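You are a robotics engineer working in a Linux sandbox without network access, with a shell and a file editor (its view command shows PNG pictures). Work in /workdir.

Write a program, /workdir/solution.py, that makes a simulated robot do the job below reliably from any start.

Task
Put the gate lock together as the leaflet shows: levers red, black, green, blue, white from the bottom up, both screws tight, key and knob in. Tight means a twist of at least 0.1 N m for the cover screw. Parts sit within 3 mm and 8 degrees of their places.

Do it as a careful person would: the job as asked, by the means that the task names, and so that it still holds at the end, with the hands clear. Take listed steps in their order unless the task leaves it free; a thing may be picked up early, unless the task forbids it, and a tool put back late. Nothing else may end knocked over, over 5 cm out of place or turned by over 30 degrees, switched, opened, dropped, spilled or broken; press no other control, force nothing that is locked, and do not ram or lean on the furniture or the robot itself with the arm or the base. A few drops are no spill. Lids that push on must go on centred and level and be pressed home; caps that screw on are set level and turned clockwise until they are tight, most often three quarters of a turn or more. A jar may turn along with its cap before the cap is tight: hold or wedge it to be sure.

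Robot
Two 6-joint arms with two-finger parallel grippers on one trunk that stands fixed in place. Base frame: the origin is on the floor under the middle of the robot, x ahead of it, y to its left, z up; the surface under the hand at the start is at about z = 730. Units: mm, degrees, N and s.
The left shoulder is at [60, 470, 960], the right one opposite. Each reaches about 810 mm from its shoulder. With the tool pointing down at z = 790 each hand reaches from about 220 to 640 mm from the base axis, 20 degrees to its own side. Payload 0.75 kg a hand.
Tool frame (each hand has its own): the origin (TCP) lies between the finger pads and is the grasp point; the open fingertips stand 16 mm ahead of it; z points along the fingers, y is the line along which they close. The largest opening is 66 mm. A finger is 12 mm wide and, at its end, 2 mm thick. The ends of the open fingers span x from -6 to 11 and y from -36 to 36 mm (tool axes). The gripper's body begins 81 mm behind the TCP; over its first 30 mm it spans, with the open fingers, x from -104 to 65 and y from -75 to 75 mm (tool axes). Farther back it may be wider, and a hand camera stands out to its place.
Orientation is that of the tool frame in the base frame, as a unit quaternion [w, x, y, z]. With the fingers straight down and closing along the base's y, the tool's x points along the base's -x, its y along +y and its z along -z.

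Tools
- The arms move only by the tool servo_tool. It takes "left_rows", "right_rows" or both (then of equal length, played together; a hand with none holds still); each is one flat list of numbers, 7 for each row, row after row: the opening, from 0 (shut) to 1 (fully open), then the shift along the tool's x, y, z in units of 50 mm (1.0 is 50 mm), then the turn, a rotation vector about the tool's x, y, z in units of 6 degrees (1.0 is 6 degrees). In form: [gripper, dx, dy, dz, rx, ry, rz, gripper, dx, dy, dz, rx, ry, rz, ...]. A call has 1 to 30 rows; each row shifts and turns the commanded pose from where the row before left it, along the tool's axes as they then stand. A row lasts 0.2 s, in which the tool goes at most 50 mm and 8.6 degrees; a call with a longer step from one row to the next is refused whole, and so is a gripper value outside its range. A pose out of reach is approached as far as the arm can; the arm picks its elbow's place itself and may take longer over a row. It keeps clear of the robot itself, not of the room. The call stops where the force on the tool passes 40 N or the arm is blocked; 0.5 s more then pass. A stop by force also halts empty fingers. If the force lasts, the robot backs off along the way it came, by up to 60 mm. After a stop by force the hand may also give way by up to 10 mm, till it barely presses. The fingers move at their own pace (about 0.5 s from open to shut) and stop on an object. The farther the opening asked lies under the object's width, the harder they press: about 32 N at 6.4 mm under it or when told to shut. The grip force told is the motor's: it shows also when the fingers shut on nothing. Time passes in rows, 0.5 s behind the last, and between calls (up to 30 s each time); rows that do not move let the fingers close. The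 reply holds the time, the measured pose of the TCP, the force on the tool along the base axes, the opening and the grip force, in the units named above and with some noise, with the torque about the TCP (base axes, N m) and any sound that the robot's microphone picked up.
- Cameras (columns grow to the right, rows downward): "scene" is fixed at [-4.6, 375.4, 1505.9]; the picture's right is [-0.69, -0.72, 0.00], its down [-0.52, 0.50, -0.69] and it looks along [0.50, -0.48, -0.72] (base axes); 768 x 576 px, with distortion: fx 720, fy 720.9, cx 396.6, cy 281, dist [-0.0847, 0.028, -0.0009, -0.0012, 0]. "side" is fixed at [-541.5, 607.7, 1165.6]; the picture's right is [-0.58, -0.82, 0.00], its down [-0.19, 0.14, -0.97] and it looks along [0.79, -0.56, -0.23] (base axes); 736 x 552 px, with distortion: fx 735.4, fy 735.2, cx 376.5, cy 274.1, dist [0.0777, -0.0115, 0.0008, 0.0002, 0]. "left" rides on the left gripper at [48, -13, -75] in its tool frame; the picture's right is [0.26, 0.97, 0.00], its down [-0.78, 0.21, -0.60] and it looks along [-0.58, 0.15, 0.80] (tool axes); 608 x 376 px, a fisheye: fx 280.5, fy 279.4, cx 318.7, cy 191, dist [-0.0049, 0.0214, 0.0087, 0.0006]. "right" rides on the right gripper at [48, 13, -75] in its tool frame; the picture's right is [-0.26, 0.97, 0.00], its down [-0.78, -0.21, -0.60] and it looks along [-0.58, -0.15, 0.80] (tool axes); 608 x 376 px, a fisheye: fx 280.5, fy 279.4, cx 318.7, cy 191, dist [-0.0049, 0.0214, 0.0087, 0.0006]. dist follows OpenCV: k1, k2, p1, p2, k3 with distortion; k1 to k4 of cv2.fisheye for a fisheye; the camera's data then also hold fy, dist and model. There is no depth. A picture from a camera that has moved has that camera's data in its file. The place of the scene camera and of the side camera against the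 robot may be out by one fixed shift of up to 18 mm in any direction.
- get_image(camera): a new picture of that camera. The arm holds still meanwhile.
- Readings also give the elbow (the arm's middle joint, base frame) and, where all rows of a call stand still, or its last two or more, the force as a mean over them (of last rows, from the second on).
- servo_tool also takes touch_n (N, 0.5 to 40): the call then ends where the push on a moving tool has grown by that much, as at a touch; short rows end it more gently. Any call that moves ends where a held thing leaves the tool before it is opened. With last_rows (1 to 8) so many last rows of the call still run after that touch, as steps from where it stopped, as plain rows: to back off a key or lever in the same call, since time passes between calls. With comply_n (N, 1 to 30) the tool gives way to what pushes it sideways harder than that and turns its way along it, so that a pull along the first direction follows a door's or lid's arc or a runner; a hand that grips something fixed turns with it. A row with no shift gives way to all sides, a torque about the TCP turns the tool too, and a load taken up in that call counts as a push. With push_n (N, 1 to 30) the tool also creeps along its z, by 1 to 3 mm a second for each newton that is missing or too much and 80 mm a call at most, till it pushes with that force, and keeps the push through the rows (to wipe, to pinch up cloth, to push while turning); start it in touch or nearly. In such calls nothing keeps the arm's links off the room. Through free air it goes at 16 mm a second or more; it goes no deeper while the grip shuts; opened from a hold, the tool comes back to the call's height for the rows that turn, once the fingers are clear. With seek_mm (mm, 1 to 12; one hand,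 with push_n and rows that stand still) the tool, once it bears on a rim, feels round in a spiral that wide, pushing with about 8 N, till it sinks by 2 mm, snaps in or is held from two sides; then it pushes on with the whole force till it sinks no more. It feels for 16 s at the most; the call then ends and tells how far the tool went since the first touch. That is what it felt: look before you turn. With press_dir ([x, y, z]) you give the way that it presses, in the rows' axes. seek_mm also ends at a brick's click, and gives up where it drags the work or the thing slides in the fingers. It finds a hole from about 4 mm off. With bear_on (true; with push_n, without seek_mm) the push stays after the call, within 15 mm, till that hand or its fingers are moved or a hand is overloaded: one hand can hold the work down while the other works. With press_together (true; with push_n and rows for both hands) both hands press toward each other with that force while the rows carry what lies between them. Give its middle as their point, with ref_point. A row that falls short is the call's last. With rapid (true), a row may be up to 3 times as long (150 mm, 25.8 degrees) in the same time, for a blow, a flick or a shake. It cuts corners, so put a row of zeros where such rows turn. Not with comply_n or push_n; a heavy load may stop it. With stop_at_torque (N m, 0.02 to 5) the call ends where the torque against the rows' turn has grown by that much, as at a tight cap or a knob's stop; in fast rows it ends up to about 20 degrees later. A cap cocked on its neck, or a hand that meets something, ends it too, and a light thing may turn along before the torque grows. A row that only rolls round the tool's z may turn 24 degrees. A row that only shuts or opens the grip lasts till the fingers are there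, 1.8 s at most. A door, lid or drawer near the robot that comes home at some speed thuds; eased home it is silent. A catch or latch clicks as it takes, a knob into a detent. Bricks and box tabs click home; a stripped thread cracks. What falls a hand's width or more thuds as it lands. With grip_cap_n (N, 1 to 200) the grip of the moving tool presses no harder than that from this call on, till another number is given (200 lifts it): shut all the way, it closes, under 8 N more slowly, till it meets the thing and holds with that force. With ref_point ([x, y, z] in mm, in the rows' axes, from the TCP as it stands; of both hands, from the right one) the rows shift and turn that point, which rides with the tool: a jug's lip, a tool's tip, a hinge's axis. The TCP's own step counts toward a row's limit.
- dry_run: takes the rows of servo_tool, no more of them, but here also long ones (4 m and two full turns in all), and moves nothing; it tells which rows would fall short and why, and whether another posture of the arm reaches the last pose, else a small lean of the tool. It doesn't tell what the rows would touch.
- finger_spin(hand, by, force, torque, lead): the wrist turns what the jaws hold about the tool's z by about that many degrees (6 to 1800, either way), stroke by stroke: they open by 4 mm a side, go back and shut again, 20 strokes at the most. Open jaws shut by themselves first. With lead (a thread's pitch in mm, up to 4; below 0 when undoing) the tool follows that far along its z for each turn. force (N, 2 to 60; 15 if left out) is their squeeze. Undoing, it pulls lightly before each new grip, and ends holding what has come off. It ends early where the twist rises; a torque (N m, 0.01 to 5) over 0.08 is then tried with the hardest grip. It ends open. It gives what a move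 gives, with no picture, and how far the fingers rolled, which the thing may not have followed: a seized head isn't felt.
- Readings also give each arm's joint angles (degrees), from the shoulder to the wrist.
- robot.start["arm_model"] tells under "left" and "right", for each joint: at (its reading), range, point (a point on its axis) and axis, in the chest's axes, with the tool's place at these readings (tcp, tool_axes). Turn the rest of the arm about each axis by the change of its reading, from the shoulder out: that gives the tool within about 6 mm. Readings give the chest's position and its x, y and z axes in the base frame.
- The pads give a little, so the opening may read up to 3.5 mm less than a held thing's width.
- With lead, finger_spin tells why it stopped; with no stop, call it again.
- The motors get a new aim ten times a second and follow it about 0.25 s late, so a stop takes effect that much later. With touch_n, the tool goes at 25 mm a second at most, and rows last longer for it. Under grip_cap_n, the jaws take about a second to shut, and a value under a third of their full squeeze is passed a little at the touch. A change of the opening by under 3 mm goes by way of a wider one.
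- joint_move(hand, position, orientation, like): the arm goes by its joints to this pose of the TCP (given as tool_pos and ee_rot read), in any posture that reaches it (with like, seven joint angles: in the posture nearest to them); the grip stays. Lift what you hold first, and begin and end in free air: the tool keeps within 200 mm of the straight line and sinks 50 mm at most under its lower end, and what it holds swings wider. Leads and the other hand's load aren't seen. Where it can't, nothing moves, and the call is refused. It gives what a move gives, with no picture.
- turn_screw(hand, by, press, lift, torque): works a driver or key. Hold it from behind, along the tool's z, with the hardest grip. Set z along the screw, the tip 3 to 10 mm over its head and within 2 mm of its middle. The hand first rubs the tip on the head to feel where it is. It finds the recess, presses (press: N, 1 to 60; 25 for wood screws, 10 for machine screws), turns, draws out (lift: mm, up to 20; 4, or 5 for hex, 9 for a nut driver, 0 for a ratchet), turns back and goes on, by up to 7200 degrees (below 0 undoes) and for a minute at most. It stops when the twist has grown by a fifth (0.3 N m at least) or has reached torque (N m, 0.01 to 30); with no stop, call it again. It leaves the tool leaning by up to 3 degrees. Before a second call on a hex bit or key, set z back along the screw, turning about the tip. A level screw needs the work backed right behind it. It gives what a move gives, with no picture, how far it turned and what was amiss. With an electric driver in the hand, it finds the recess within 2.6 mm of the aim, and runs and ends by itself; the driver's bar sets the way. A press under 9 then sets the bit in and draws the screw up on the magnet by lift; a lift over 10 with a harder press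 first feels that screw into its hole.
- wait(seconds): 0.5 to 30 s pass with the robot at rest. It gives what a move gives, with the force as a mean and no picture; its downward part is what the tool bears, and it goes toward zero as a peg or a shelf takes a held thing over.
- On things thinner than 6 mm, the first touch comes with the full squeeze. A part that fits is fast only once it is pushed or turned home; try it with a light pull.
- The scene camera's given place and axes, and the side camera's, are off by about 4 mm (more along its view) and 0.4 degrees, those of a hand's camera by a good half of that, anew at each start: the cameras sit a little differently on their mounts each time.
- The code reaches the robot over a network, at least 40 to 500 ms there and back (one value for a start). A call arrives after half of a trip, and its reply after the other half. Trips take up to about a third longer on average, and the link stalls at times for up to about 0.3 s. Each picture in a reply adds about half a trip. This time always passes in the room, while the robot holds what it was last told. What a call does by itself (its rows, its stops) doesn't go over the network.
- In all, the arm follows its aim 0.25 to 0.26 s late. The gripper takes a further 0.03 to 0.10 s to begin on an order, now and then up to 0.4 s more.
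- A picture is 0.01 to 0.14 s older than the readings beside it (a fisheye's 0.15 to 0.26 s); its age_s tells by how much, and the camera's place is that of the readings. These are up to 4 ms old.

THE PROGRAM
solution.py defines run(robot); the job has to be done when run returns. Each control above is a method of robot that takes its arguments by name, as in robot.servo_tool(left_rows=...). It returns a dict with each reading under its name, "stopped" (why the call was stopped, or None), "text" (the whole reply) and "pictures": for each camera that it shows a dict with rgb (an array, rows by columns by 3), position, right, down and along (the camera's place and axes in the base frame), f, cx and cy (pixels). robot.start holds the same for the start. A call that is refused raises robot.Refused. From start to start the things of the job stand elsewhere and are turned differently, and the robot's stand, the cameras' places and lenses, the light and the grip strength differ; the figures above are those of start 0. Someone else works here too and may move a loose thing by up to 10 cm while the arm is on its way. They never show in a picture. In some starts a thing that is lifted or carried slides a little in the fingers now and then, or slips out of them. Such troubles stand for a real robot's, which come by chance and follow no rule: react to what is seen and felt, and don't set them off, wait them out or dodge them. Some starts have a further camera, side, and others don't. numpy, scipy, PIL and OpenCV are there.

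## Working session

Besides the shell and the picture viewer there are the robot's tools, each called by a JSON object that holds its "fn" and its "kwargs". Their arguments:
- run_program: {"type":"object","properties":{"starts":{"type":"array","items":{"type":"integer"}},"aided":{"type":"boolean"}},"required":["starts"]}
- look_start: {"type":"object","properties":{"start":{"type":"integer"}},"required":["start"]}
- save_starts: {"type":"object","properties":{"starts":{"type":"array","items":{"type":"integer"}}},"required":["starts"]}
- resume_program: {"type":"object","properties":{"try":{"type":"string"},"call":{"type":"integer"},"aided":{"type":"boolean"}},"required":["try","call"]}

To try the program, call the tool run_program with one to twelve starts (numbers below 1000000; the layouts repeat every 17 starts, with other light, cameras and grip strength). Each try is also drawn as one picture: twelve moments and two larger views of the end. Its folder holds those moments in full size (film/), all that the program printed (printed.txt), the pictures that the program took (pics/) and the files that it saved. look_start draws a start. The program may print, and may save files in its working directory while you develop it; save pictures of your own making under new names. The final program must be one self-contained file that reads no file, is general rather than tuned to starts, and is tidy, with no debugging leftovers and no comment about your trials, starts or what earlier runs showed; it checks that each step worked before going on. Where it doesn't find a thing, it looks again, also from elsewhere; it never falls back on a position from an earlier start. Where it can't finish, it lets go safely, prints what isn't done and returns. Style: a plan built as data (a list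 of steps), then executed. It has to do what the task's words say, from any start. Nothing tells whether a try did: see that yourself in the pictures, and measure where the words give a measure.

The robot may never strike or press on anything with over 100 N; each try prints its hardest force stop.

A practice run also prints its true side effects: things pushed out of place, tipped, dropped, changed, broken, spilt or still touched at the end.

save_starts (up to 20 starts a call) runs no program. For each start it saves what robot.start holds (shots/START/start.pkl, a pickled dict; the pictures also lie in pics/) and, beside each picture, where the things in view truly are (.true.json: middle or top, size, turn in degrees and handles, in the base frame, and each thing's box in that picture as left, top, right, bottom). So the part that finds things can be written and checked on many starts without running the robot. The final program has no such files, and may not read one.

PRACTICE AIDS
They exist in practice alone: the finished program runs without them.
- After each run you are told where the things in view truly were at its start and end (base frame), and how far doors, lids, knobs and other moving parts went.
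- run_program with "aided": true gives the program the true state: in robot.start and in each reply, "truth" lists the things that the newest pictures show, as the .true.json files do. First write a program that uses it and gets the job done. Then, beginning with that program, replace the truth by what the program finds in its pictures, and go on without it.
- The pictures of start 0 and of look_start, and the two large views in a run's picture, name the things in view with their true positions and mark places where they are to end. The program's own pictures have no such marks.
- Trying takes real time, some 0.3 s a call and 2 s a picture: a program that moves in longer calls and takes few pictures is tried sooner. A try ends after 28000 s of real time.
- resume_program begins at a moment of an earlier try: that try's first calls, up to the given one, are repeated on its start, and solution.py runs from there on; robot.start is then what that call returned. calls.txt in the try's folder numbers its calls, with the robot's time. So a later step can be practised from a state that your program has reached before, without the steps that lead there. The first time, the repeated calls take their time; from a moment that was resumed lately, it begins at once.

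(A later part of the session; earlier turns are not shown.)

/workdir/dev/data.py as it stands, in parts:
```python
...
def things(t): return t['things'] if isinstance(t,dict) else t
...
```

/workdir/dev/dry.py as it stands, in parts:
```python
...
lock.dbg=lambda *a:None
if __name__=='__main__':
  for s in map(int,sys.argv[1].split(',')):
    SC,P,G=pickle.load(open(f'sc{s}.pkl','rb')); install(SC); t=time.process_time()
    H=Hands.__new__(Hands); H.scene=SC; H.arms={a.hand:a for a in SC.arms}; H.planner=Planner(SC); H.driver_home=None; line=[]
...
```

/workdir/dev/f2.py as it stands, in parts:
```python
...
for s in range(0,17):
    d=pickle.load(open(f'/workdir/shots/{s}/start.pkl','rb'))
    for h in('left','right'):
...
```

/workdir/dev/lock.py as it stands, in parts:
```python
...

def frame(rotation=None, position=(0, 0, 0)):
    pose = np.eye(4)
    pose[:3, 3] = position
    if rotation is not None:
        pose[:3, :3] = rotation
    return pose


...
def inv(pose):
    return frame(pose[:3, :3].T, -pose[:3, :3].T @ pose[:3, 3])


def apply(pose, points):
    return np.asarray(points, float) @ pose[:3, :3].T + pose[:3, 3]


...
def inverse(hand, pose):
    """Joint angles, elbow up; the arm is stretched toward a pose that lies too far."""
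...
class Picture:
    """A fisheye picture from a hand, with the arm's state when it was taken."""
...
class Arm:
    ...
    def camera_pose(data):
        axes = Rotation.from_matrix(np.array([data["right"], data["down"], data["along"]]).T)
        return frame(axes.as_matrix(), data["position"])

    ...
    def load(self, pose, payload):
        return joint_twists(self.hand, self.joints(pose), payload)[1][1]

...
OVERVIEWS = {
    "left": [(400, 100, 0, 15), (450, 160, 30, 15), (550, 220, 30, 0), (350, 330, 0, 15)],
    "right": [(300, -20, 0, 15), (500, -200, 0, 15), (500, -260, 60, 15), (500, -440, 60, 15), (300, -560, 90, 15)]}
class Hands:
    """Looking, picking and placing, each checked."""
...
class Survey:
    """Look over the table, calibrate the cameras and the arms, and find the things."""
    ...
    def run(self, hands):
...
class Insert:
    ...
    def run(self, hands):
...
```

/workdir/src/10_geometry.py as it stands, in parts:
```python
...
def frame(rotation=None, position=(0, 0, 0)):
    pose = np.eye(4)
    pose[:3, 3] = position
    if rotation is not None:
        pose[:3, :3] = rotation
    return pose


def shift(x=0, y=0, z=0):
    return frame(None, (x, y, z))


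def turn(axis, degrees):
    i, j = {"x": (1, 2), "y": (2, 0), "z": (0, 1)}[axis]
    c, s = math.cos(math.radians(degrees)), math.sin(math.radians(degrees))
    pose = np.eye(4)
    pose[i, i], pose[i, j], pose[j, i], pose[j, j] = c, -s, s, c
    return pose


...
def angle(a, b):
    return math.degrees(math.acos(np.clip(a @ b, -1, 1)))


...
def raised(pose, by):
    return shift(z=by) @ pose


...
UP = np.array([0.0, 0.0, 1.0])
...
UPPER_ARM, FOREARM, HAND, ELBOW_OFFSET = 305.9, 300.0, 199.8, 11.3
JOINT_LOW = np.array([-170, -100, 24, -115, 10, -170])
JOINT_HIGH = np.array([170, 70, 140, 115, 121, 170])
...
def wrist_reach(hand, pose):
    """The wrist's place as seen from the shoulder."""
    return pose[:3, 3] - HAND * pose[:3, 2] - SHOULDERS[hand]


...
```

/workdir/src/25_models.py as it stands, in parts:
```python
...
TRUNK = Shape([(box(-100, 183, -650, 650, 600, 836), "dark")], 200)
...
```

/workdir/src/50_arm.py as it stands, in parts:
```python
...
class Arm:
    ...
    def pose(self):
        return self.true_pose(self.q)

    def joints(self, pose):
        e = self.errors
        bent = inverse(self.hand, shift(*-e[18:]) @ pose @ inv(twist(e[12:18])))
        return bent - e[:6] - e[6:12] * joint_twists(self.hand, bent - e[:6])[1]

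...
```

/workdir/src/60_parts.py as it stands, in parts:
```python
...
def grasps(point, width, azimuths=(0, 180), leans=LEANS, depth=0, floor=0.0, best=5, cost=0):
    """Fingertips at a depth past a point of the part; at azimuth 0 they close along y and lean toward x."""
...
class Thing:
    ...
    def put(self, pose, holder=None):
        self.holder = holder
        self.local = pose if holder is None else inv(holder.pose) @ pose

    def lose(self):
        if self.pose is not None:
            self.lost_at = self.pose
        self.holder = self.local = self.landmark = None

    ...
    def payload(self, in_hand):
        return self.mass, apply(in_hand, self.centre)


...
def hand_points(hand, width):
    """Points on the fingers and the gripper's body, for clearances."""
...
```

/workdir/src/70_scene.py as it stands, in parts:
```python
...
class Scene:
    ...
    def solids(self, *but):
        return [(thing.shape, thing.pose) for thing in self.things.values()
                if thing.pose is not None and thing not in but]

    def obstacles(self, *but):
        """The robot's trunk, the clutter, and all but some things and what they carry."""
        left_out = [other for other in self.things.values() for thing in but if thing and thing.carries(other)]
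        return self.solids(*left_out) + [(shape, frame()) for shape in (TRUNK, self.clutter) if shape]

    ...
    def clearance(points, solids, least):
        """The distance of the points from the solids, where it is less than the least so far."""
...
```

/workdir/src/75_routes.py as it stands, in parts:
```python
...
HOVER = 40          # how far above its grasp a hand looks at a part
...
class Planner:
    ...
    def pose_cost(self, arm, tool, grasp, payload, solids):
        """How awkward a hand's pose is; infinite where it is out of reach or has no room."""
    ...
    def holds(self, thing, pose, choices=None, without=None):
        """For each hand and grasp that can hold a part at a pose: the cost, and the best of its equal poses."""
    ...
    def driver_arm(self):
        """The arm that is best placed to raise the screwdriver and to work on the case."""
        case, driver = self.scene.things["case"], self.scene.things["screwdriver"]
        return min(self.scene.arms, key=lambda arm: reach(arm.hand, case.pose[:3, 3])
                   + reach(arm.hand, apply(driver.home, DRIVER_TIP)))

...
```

```bash
cd /workdir/dev; cat > rp.py <<'E'
from lock import *
import pickle,json,glob,sys
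class Rb: pass
def replay(run,s):
    rb=Rb(); rb.start=pickle.load(open(f'/workdir/shots/{s}/start.pkl','rb')); H=Hands(rb)
    files=sorted((f for f in glob.glob(f'/workdir/runs/{run}_start{s}/pics/*.json') if '/000_' not in f),key=lambda f:int(f.split('/')[-1].split('_')[0]))
    def pic(f,width=66):
        data=json.load(open(f)); data['rgb']=cv2.imread(f[:-4]+'png')[...,::-1].copy()
        for k in('position','right','down','along','dist'): data[k]=np.array(data[k])
        a=H.arms[f.split('_')[-1][:-5]]; a.q=inverse(a.hand,a.camera_pose(data)@inv(a.given_mount)); a.width=width
        return Picture(a,data)
    it=iter(files); H.overview=lambda arm:[pic(next(it)) for _ in OVERVIEWS[arm.hand]]
    Survey().run(H); del H.overview
    for a in H.arms.values(): a.robot=None
    pickle.dump((H.scene,None,None),open(f'sc{s}.pkl','wb'))
    for t in H.scene.things.values(): print(t.name,None if t.pose is None else apply(t.pose,t.shape.middle).round(0),end='; ')
if __name__=='__main__': replay('065',int(sys.argv[1]))
E
export OMP_NUM_THREADS=1; (timeout 100 python3 rp.py 205 > d1.txt 2>&1 & timeout 100 python3 rp.py 200 > d2.txt 2>&1; wait); cat d1.txt; echo; cat d2.txt; python3 - <<'E'
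import cv2,numpy as np,glob
R='/workdir/runs/065_start204/pics/'
n=[276,280,288,298,308,312,324,327,334,338,348,354,357,361,369,371]
ims=[cv2.putText(cv2.resize(cv2.imread(R+f'{k}_right.png'),(380,235)),str(k),(5,20),0,.7,(0,255,0),2) for k in n]
cv2.imwrite('/workdir/m1.png',np.vstack([np.hstack(ims[i:i+4]) for i in range(0,16,4)]))
R='/workdir/runs/065_start200/pics/'
fs=sorted(glob.glob(R+'*_right.png'))[9:][:12]
ims=[cv2.putText(cv2.resize(cv2.imread(f),(456,282)),f[-13:-10],(5,20),0,.7,(0,255,0),2) for f in fs]
cv2.imwrite('/workdir/m2.png',np.vstack([np.hstack(ims[i:i+3]) for i in range(0,12,3)]))
E
```

```text
case [407. -64. 748.]; red lever [445. 191. 746.]; black lever [291. 190. 746.]; green lever [498. 191. 746.]; blue lever [342. 190. 746.]; white lever [392. 190. 746.]; cover [ 517. -305.  751.]; bolt [ 362. -250.  742.]; latch [ 276. -320.  742.]; knob [555. -78. 769.]; screwdriver [ 249. -108.  741.]; key block [524. -82. 745.]; key [525. -32. 780.]; follower [425. 282. 743.]; ring [568. 154. 735.]; first screw [251. 125. 742.]; second screw [268.  35. 742.]; 
case [ 447. -134.  748.]; red lever [461. 211. 746.]; black lever [308. 228. 746.]; green lever [513. 205. 746.]; blue lever [359. 222. 746.]; white lever [408. 217. 746.]; cover [ 577. -390.  747.]; bolt [ 443. -357.  742.]; latch [ 283. -251.  742.]; knob [ 577. -138.  775.]; screwdriver [307. -30. 741.]; key block [577. -88. 745.]; key [578. -38. 779.]; follower [436. 130. 743.]; ring [636. -63. 734.]; first screw [513. -10. 742.]; second screw [616. 177. 742.]; 
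```

View /workdir/m1.png

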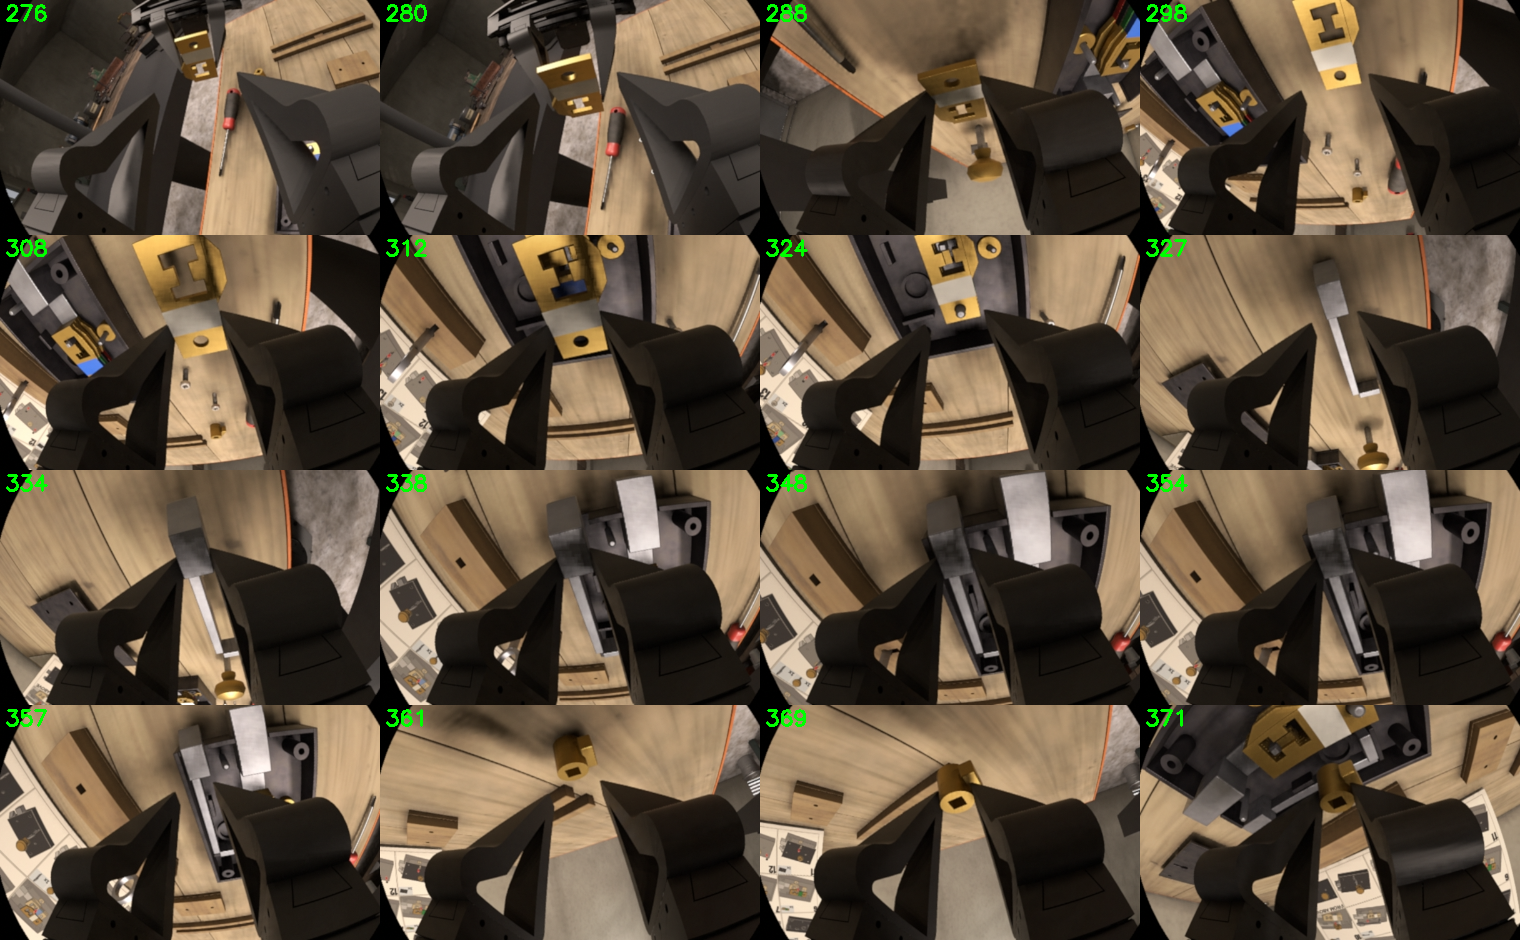

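View /workdir/m2.png

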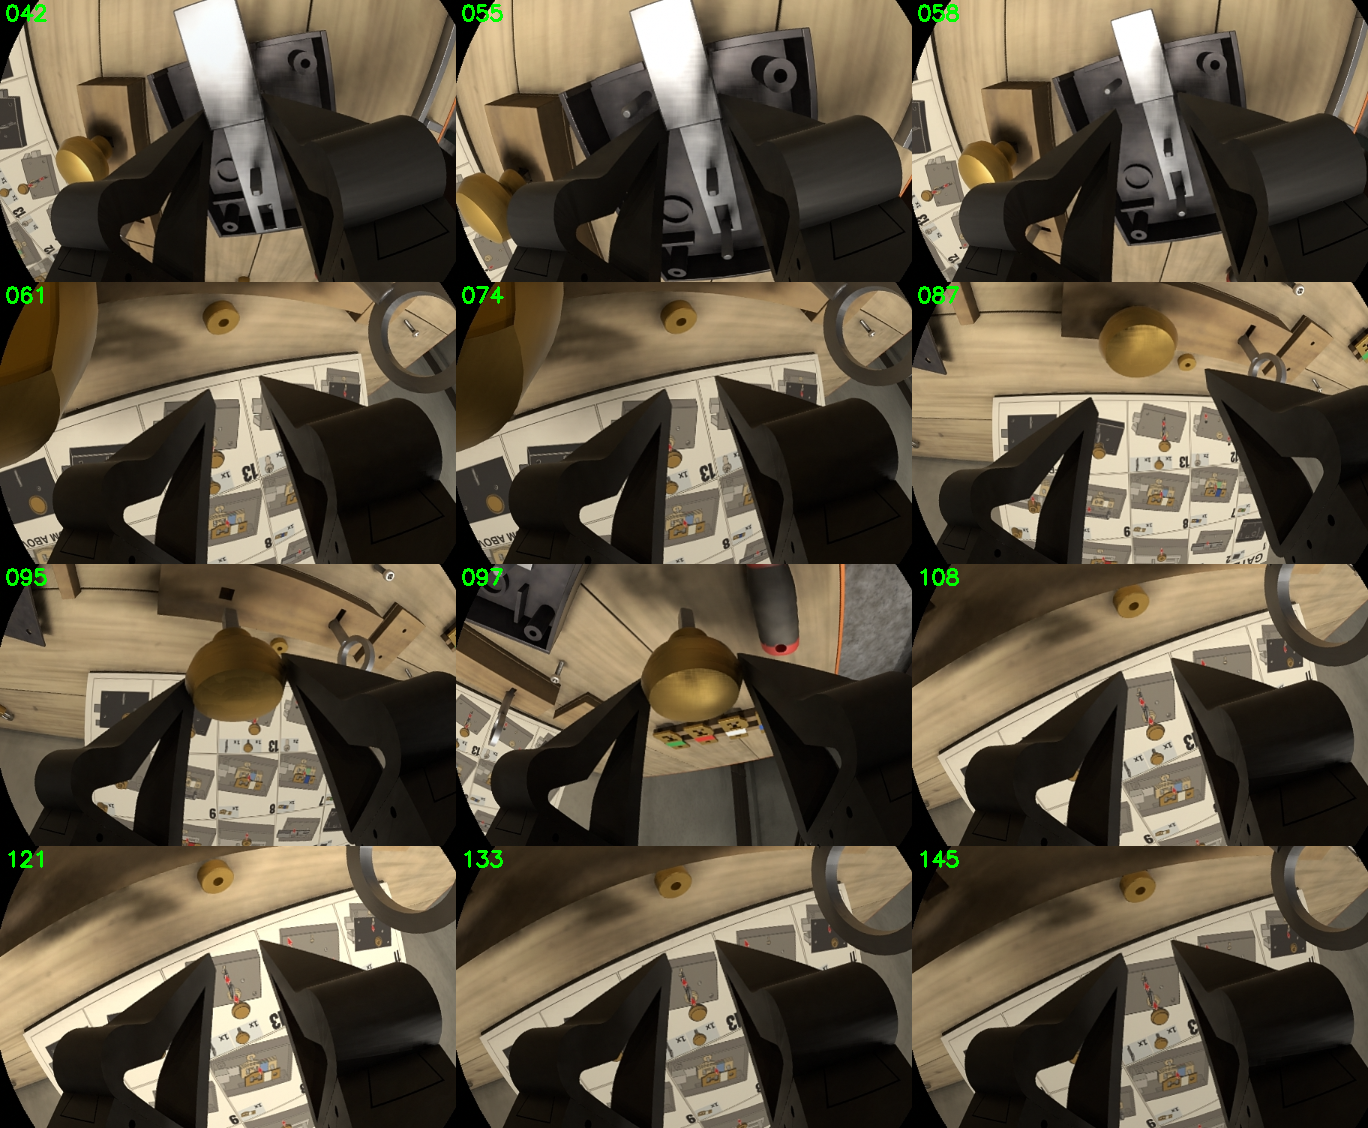

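```bash
cd /workdir/dev; cat > q1.py <<'E'
from dry import *
import dry
SC,_,_=pickle.load(open('sc205.pkl','rb')); pl=Planner(SC); d=SC.things['screwdriver']; a=pl.driver_arm(); print(a.hand, d.pose.round(2))
SC.things['case'].put(shift(-37,-38)@SC.things['case'].pose)
for n in ['bolt','latch','first screw','second screw','cover']: SC.things[n].lose()
for g in d.grasps:
    tool=d.pose@g.pose
    if tool[2,2]>-0.75 or abs(tool[2,1])>0.3: continue
    qs=np.array([a.joints(raised(tool,by)) for by in (0,HOVER)]); m=np.minimum(qs-JOINT_LOW,JOINT_HIGH-qs).min(0)
    P=apply(raised(tool,1.5),hand_points(a.hand,37))
    print(tool[:3,2].round(2),tool[:3,0].round(1),'margin',m.min().round(1),m.argmin(),'trunk',round(SC.clearance(P,[(TRUNK,frame())],50),1),'clut',round(SC.clearance(P,[(SC.clutter,frame())],50),1),'sol',round(SC.clearance(P,SC.solids(d),50),1),'cost',round(pl.pose_cost(a,tool,g,d.payload(inv(g.pose)),SC.obstacles(d)),1))
print('left',len(pl.holds(d,d.pose,itertools.product(SC.arms[:1],d.grasps))))
E
cat > q2.py <<'E'
from dry import *
SC,_,_=pickle.load(open('sc200.pkl','rb')); pl=Planner(SC); r=SC.things['ring']
def show(tag,G):
    print(tag); out=[]
    for a in SC.arms:
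      for g in G:
        for deg in r.turns:
            tool=r.pose@turn('z',deg)@g.pose
            if abs(tool[2,1])>0.8 or np.linalg.norm(wrist_reach(a.hand,tool))>UPPER_ARM+FOREARM+10: continue
            qs=np.array([a.joints(raised(tool,by)) for by in (0,HOVER)]); m=np.minimum(qs-JOINT_LOW,JOINT_HIGH-qs).min()
            if m<0.3: continue
            P=apply(raised(tool,1.5),hand_points(a.hand,23.4))
            c=[SC.clearance(P,[(SC.things[n].shape,SC.things[n].pose)],40) for n in ('key block','key')]
            out.append((round(c[0],1),round(c[1],1),round(SC.clearance(P,[(SC.clutter,frame())],40),1),a.hand[0],round(angle(tool[:3,2],-UP)),'az',round(math.degrees(math.atan2(tool[1,2],tool[0,2]))),'roll',round(math.degrees(math.atan2(-tool[1,0],-tool[0,0]))),'tilt',round(tool[2,1],2),'m',round(m,1)))
    for o in sorted(out,key=lambda o:-min(o[:2]))[:7]: print('  ',*o)
    for o in sorted(out,key=lambda o:-o[0])[:4]: print('  b',*o)
show('main',r.grasps); show('spare',r.spare_grasps[::2])
show('flipped',grasps((0,0,4),18.4,(0,),np.arange(-56,-26,3),floor=1.5))
print(JOINT_LOW,JOINT_HIGH)
E
export OMP_NUM_THREADS=1; (timeout 60 python3 q1.py > d1.txt 2>&1 & timeout 60 python3 q2.py > d2.txt 2>&1; wait); cat d1.txt d2.txt; python3 - <<'E'
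import cv2,numpy as np,glob
R='/workdir/runs/065_start204/pics/'
n=[336,359,374,381,383,392,395,403,405,408,419,422]
ims=[cv2.putText(cv2.resize(cv2.imread(R+f'{k}_right.png'),(456,282)),str(k),(5,20),0,.7,(0,255,0),2) for k in n]
cv2.imwrite('/workdir/m1.png',np.vstack([np.hstack(ims[i:i+3]) for i in range(0,12,3)]))
E
```

```text
right [[  -0.09    1.     -0.01  248.56]
 [  -0.99   -0.09   -0.08 -107.72]
 [  -0.08    0.      1.    740.9 ]
 [   0.      0.      0.      1.  ]]
[ 0.06  0.63 -0.77] [0.1 0.8 0.6] margin -8.0 3 trunk -10.0 clut 37.0 sol 18.8 cost inf
[ 0.05  0.53 -0.84] [0.1 0.8 0.5] margin 3.0 4 trunk -9.5 clut 35.4 sol 20.4 cost inf
[ 0.04  0.43 -0.9 ] [0.1 0.9 0.4] margin 4.9 4 trunk -8.9 clut 33.9 sol 20.8 cost inf
[ 0.03  0.31 -0.95] [0.1 0.9 0.3] margin 12.7 4 trunk -8.2 clut 33.1 sol 20.8 cost inf
[ 0.02  0.2  -0.98] [0.1 1.  0.2] margin 16.7 5 trunk -7.4 clut 31.8 sol 20.0 cost inf
[ 0.01  0.08 -1.  ] [0.1 1.  0.1] margin 12.0 5 trunk -6.6 clut 31.5 sol 18.9 cost inf
[-0.   -0.05 -1.  ] [ 0.1  1.  -0. ] margin 8.9 5 trunk -5.0 clut 31.5 sol 18.2 cost inf
[-0.01 -0.17 -0.99] [ 0.1  1.  -0.2] margin 6.9 5 trunk -2.1 clut 33.1 sol 17.5 cost inf
[-0.02 -0.29 -0.96] [ 0.1  1.  -0.3] margin 5.7 5 trunk -0.5 clut 34.0 sol 16.8 cost inf
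[-0.03 -0.4  -0.92] [ 0.1  0.9 -0.4] margin 5.2 5 trunk -0.3 clut 33.5 sol 15.4 cost inf
[-0.04 -0.51 -0.86] [ 0.1  0.9 -0.5] margin 5.1 5 trunk -1.3 clut 35.1 sol 13.8 cost inf
[-0.04 -0.51 -0.86] [-0.1 -0.9  0.5] margin 6.2 1 trunk -1.3 clut 34.9 sol 13.0 cost inf
[-0.03 -0.4  -0.92] [-0.1 -0.9  0.4] margin 12.7 1 trunk -2.2 clut 34.5 sol 14.4 cost inf
[-0.02 -0.29 -0.96] [-0.1 -1.   0.3] margin 18.2 1 trunk -2.7 clut 34.3 sol 16.1 cost inf
[-0.01 -0.17 -0.99] [-0.1 -1.   0.2] margin 22.9 1 trunk -3.4 clut 34.0 sol 17.0 cost inf
[-0.   -0.05 -1.  ] [-0.1 -1.   0. ] margin 26.9 1 trunk -5.0 clut 33.1 sol 17.8 cost inf
[ 0.01  0.08 -1.  ] [-0.1 -1.  -0.1] margin 30.2 1 trunk -5.9 clut 31.5 sol 18.6 cost inf
[ 0.02  0.2  -0.98] [-0.1 -1.  -0.2] margin 23.4 4 trunk -6.7 clut 32.4 sol 19.9 cost inf
[ 0.03  0.31 -0.95] [-0.1 -0.9 -0.3] margin 13.7 4 trunk -7.5 clut 34.1 sol 20.7 cost inf
[ 0.04  0.43 -0.9 ] [-0.1 -0.9 -0.4] margin 5.6 4 trunk -8.3 clut 35.2 sol 20.9 cost inf
[ 0.05  0.53 -0.84] [-0.1 -0.8 -0.5] margin 2.8 4 trunk -8.9 clut 35.9 sol 20.4 cost inf
[ 0.06  0.63 -0.77] [-0.1 -0.8 -0.6] margin -5.4 3 trunk -9.5 clut 35.6 sol 19.5 cost inf
left 0
main
   -3.9 -1.7 -1.0 r 42 az 15 roll 15 tilt 0.0 m 2.9
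   -4.8 0.1 1.7 r 35 az 30 roll 30 tilt 0.0 m 1.4
   -5.2 5.6 1.7 r 35 az 45 roll 45 tilt 0.0 m 0.8
   -5.4 20.8 2.8 r 42 az 60 roll 60 tilt 0.0 m 1.3
   -6.6 -1.3 0.9 r 42 az 30 roll 30 tilt 0.0 m 5.7
   -7.4 7.5 3.6 r 42 az 45 roll 45 tilt 0.0 m 5.2
   -7.8 -0.6 -1.0 r 49 az 15 roll 15 tilt 0.0 m 4.9
  b -3.9 -1.7 -1.0 r 42 az 15 roll 15 tilt 0.0 m 2.9
  b -4.8 0.1 1.7 r 35 az 30 roll 30 tilt 0.0 m 1.4
  b -5.2 5.6 1.7 r 35 az 45 roll 45 tilt 0.0 m 0.8
  b -5.4 20.8 2.8 r 42 az 60 roll 60 tilt 0.0 m 1.3
spare
   2.6 4.7 0.9 r 37 az 36 roll 13 tilt 0.19 m 2.2
   2.1 8.7 0.9 r 37 az 39 roll 16 tilt 0.19 m 2.1
   1.9 3.7 0.9 r 40 az 28 roll 6 tilt 0.19 m 3.8
   3.3 1.9 0.9 r 37 az 33 roll 10 tilt 0.19 m 2.3
   1.9 5.2 0.9 r 40 az 31 roll 9 tilt 0.19 m 4.0
   1.7 7.6 0.9 r 40 az 34 roll 12 tilt 0.19 m 4.1
   1.6 11.3 1.7 r 37 az 42 roll 19 tilt 0.19 m 1.8
  b 3.9 0.4 1.7 r 37 az 27 roll 4 tilt 0.19 m 1.9
  b 3.8 0.7 0.9 r 37 az 30 roll 7 tilt 0.19 m 2.1
  b 3.3 1.9 0.9 r 37 az 33 roll 10 tilt 0.19 m 2.3
  b 3.0 -2.7 -1.0 r 37 az 24 roll 1 tilt 0.19 m 1.4
flipped
   -5.3 -0.5 0.9 r 32 az 30 roll -150 tilt -0.0 m 0.6
   -5.6 -1.8 -1.0 r 38 az 15 roll -165 tilt -0.0 m 2.0
   -6.3 21.9 2.8 r 41 az 60 roll -120 tilt -0.0 m 1.8
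   -6.6 -2.4 0.9 r 35 az 30 roll -150 tilt -0.0 m 2.6
   -6.6 4.4 1.7 r 35 az 45 roll -135 tilt -0.0 m 2.6
   -7.1 23.1 2.8 r 44 az 60 roll -120 tilt -0.0 m 2.8
   -7.3 -1.5 0.9 r 38 az 30 roll -150 tilt -0.0 m 4.4
  b -5.3 -0.5 0.9 r 32 az 30 roll -150 tilt -0.0 m 0.6
  b -5.6 -1.8 -1.0 r 38 az 15 roll -165 tilt -0.0 m 2.0
  b -6.3 21.9 2.8 r 41 az 60 roll -120 tilt -0.0 m 1.8
  b -6.6 -2.4 0.9 r 35 az 30 roll -150 tilt -0.0 m 2.6
[-170 -100   24 -115   10 -170] [170  70 140 115 121 170]
```

View /workdir/m1.png

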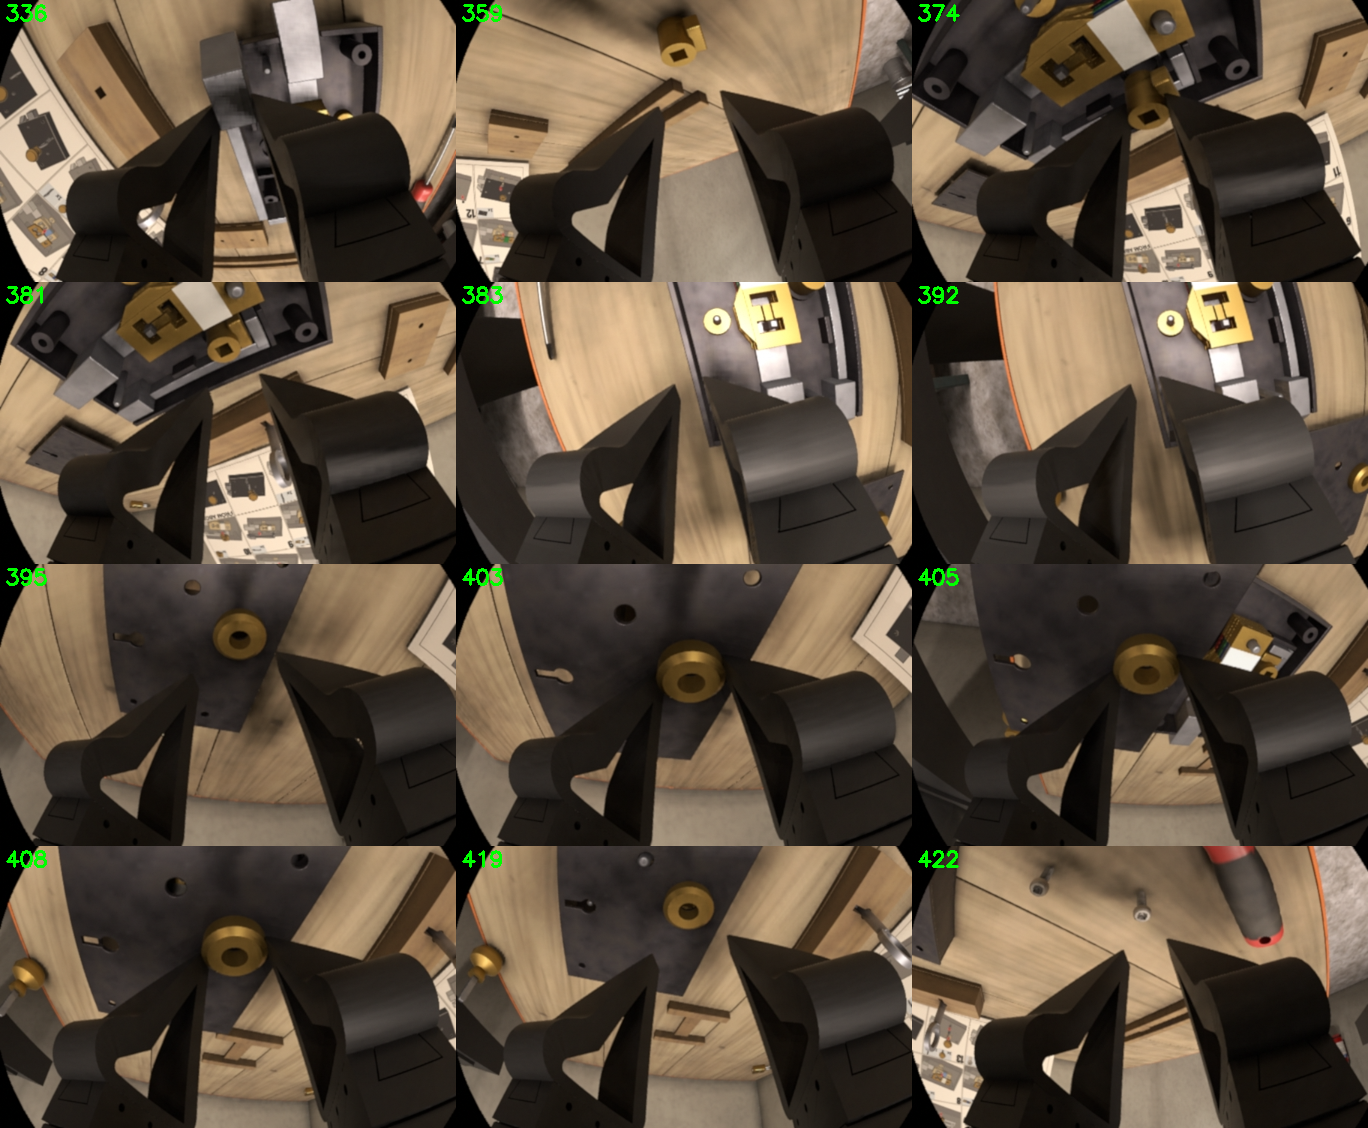

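{"fn": "save_starts", "kwargs": {"starts": [204]}}

```text
shots/204: start.pkl, pics/000_scene.true.json, pics/000_right.true.json, pics/000_left.true.json, pics/000_side.true.json
```

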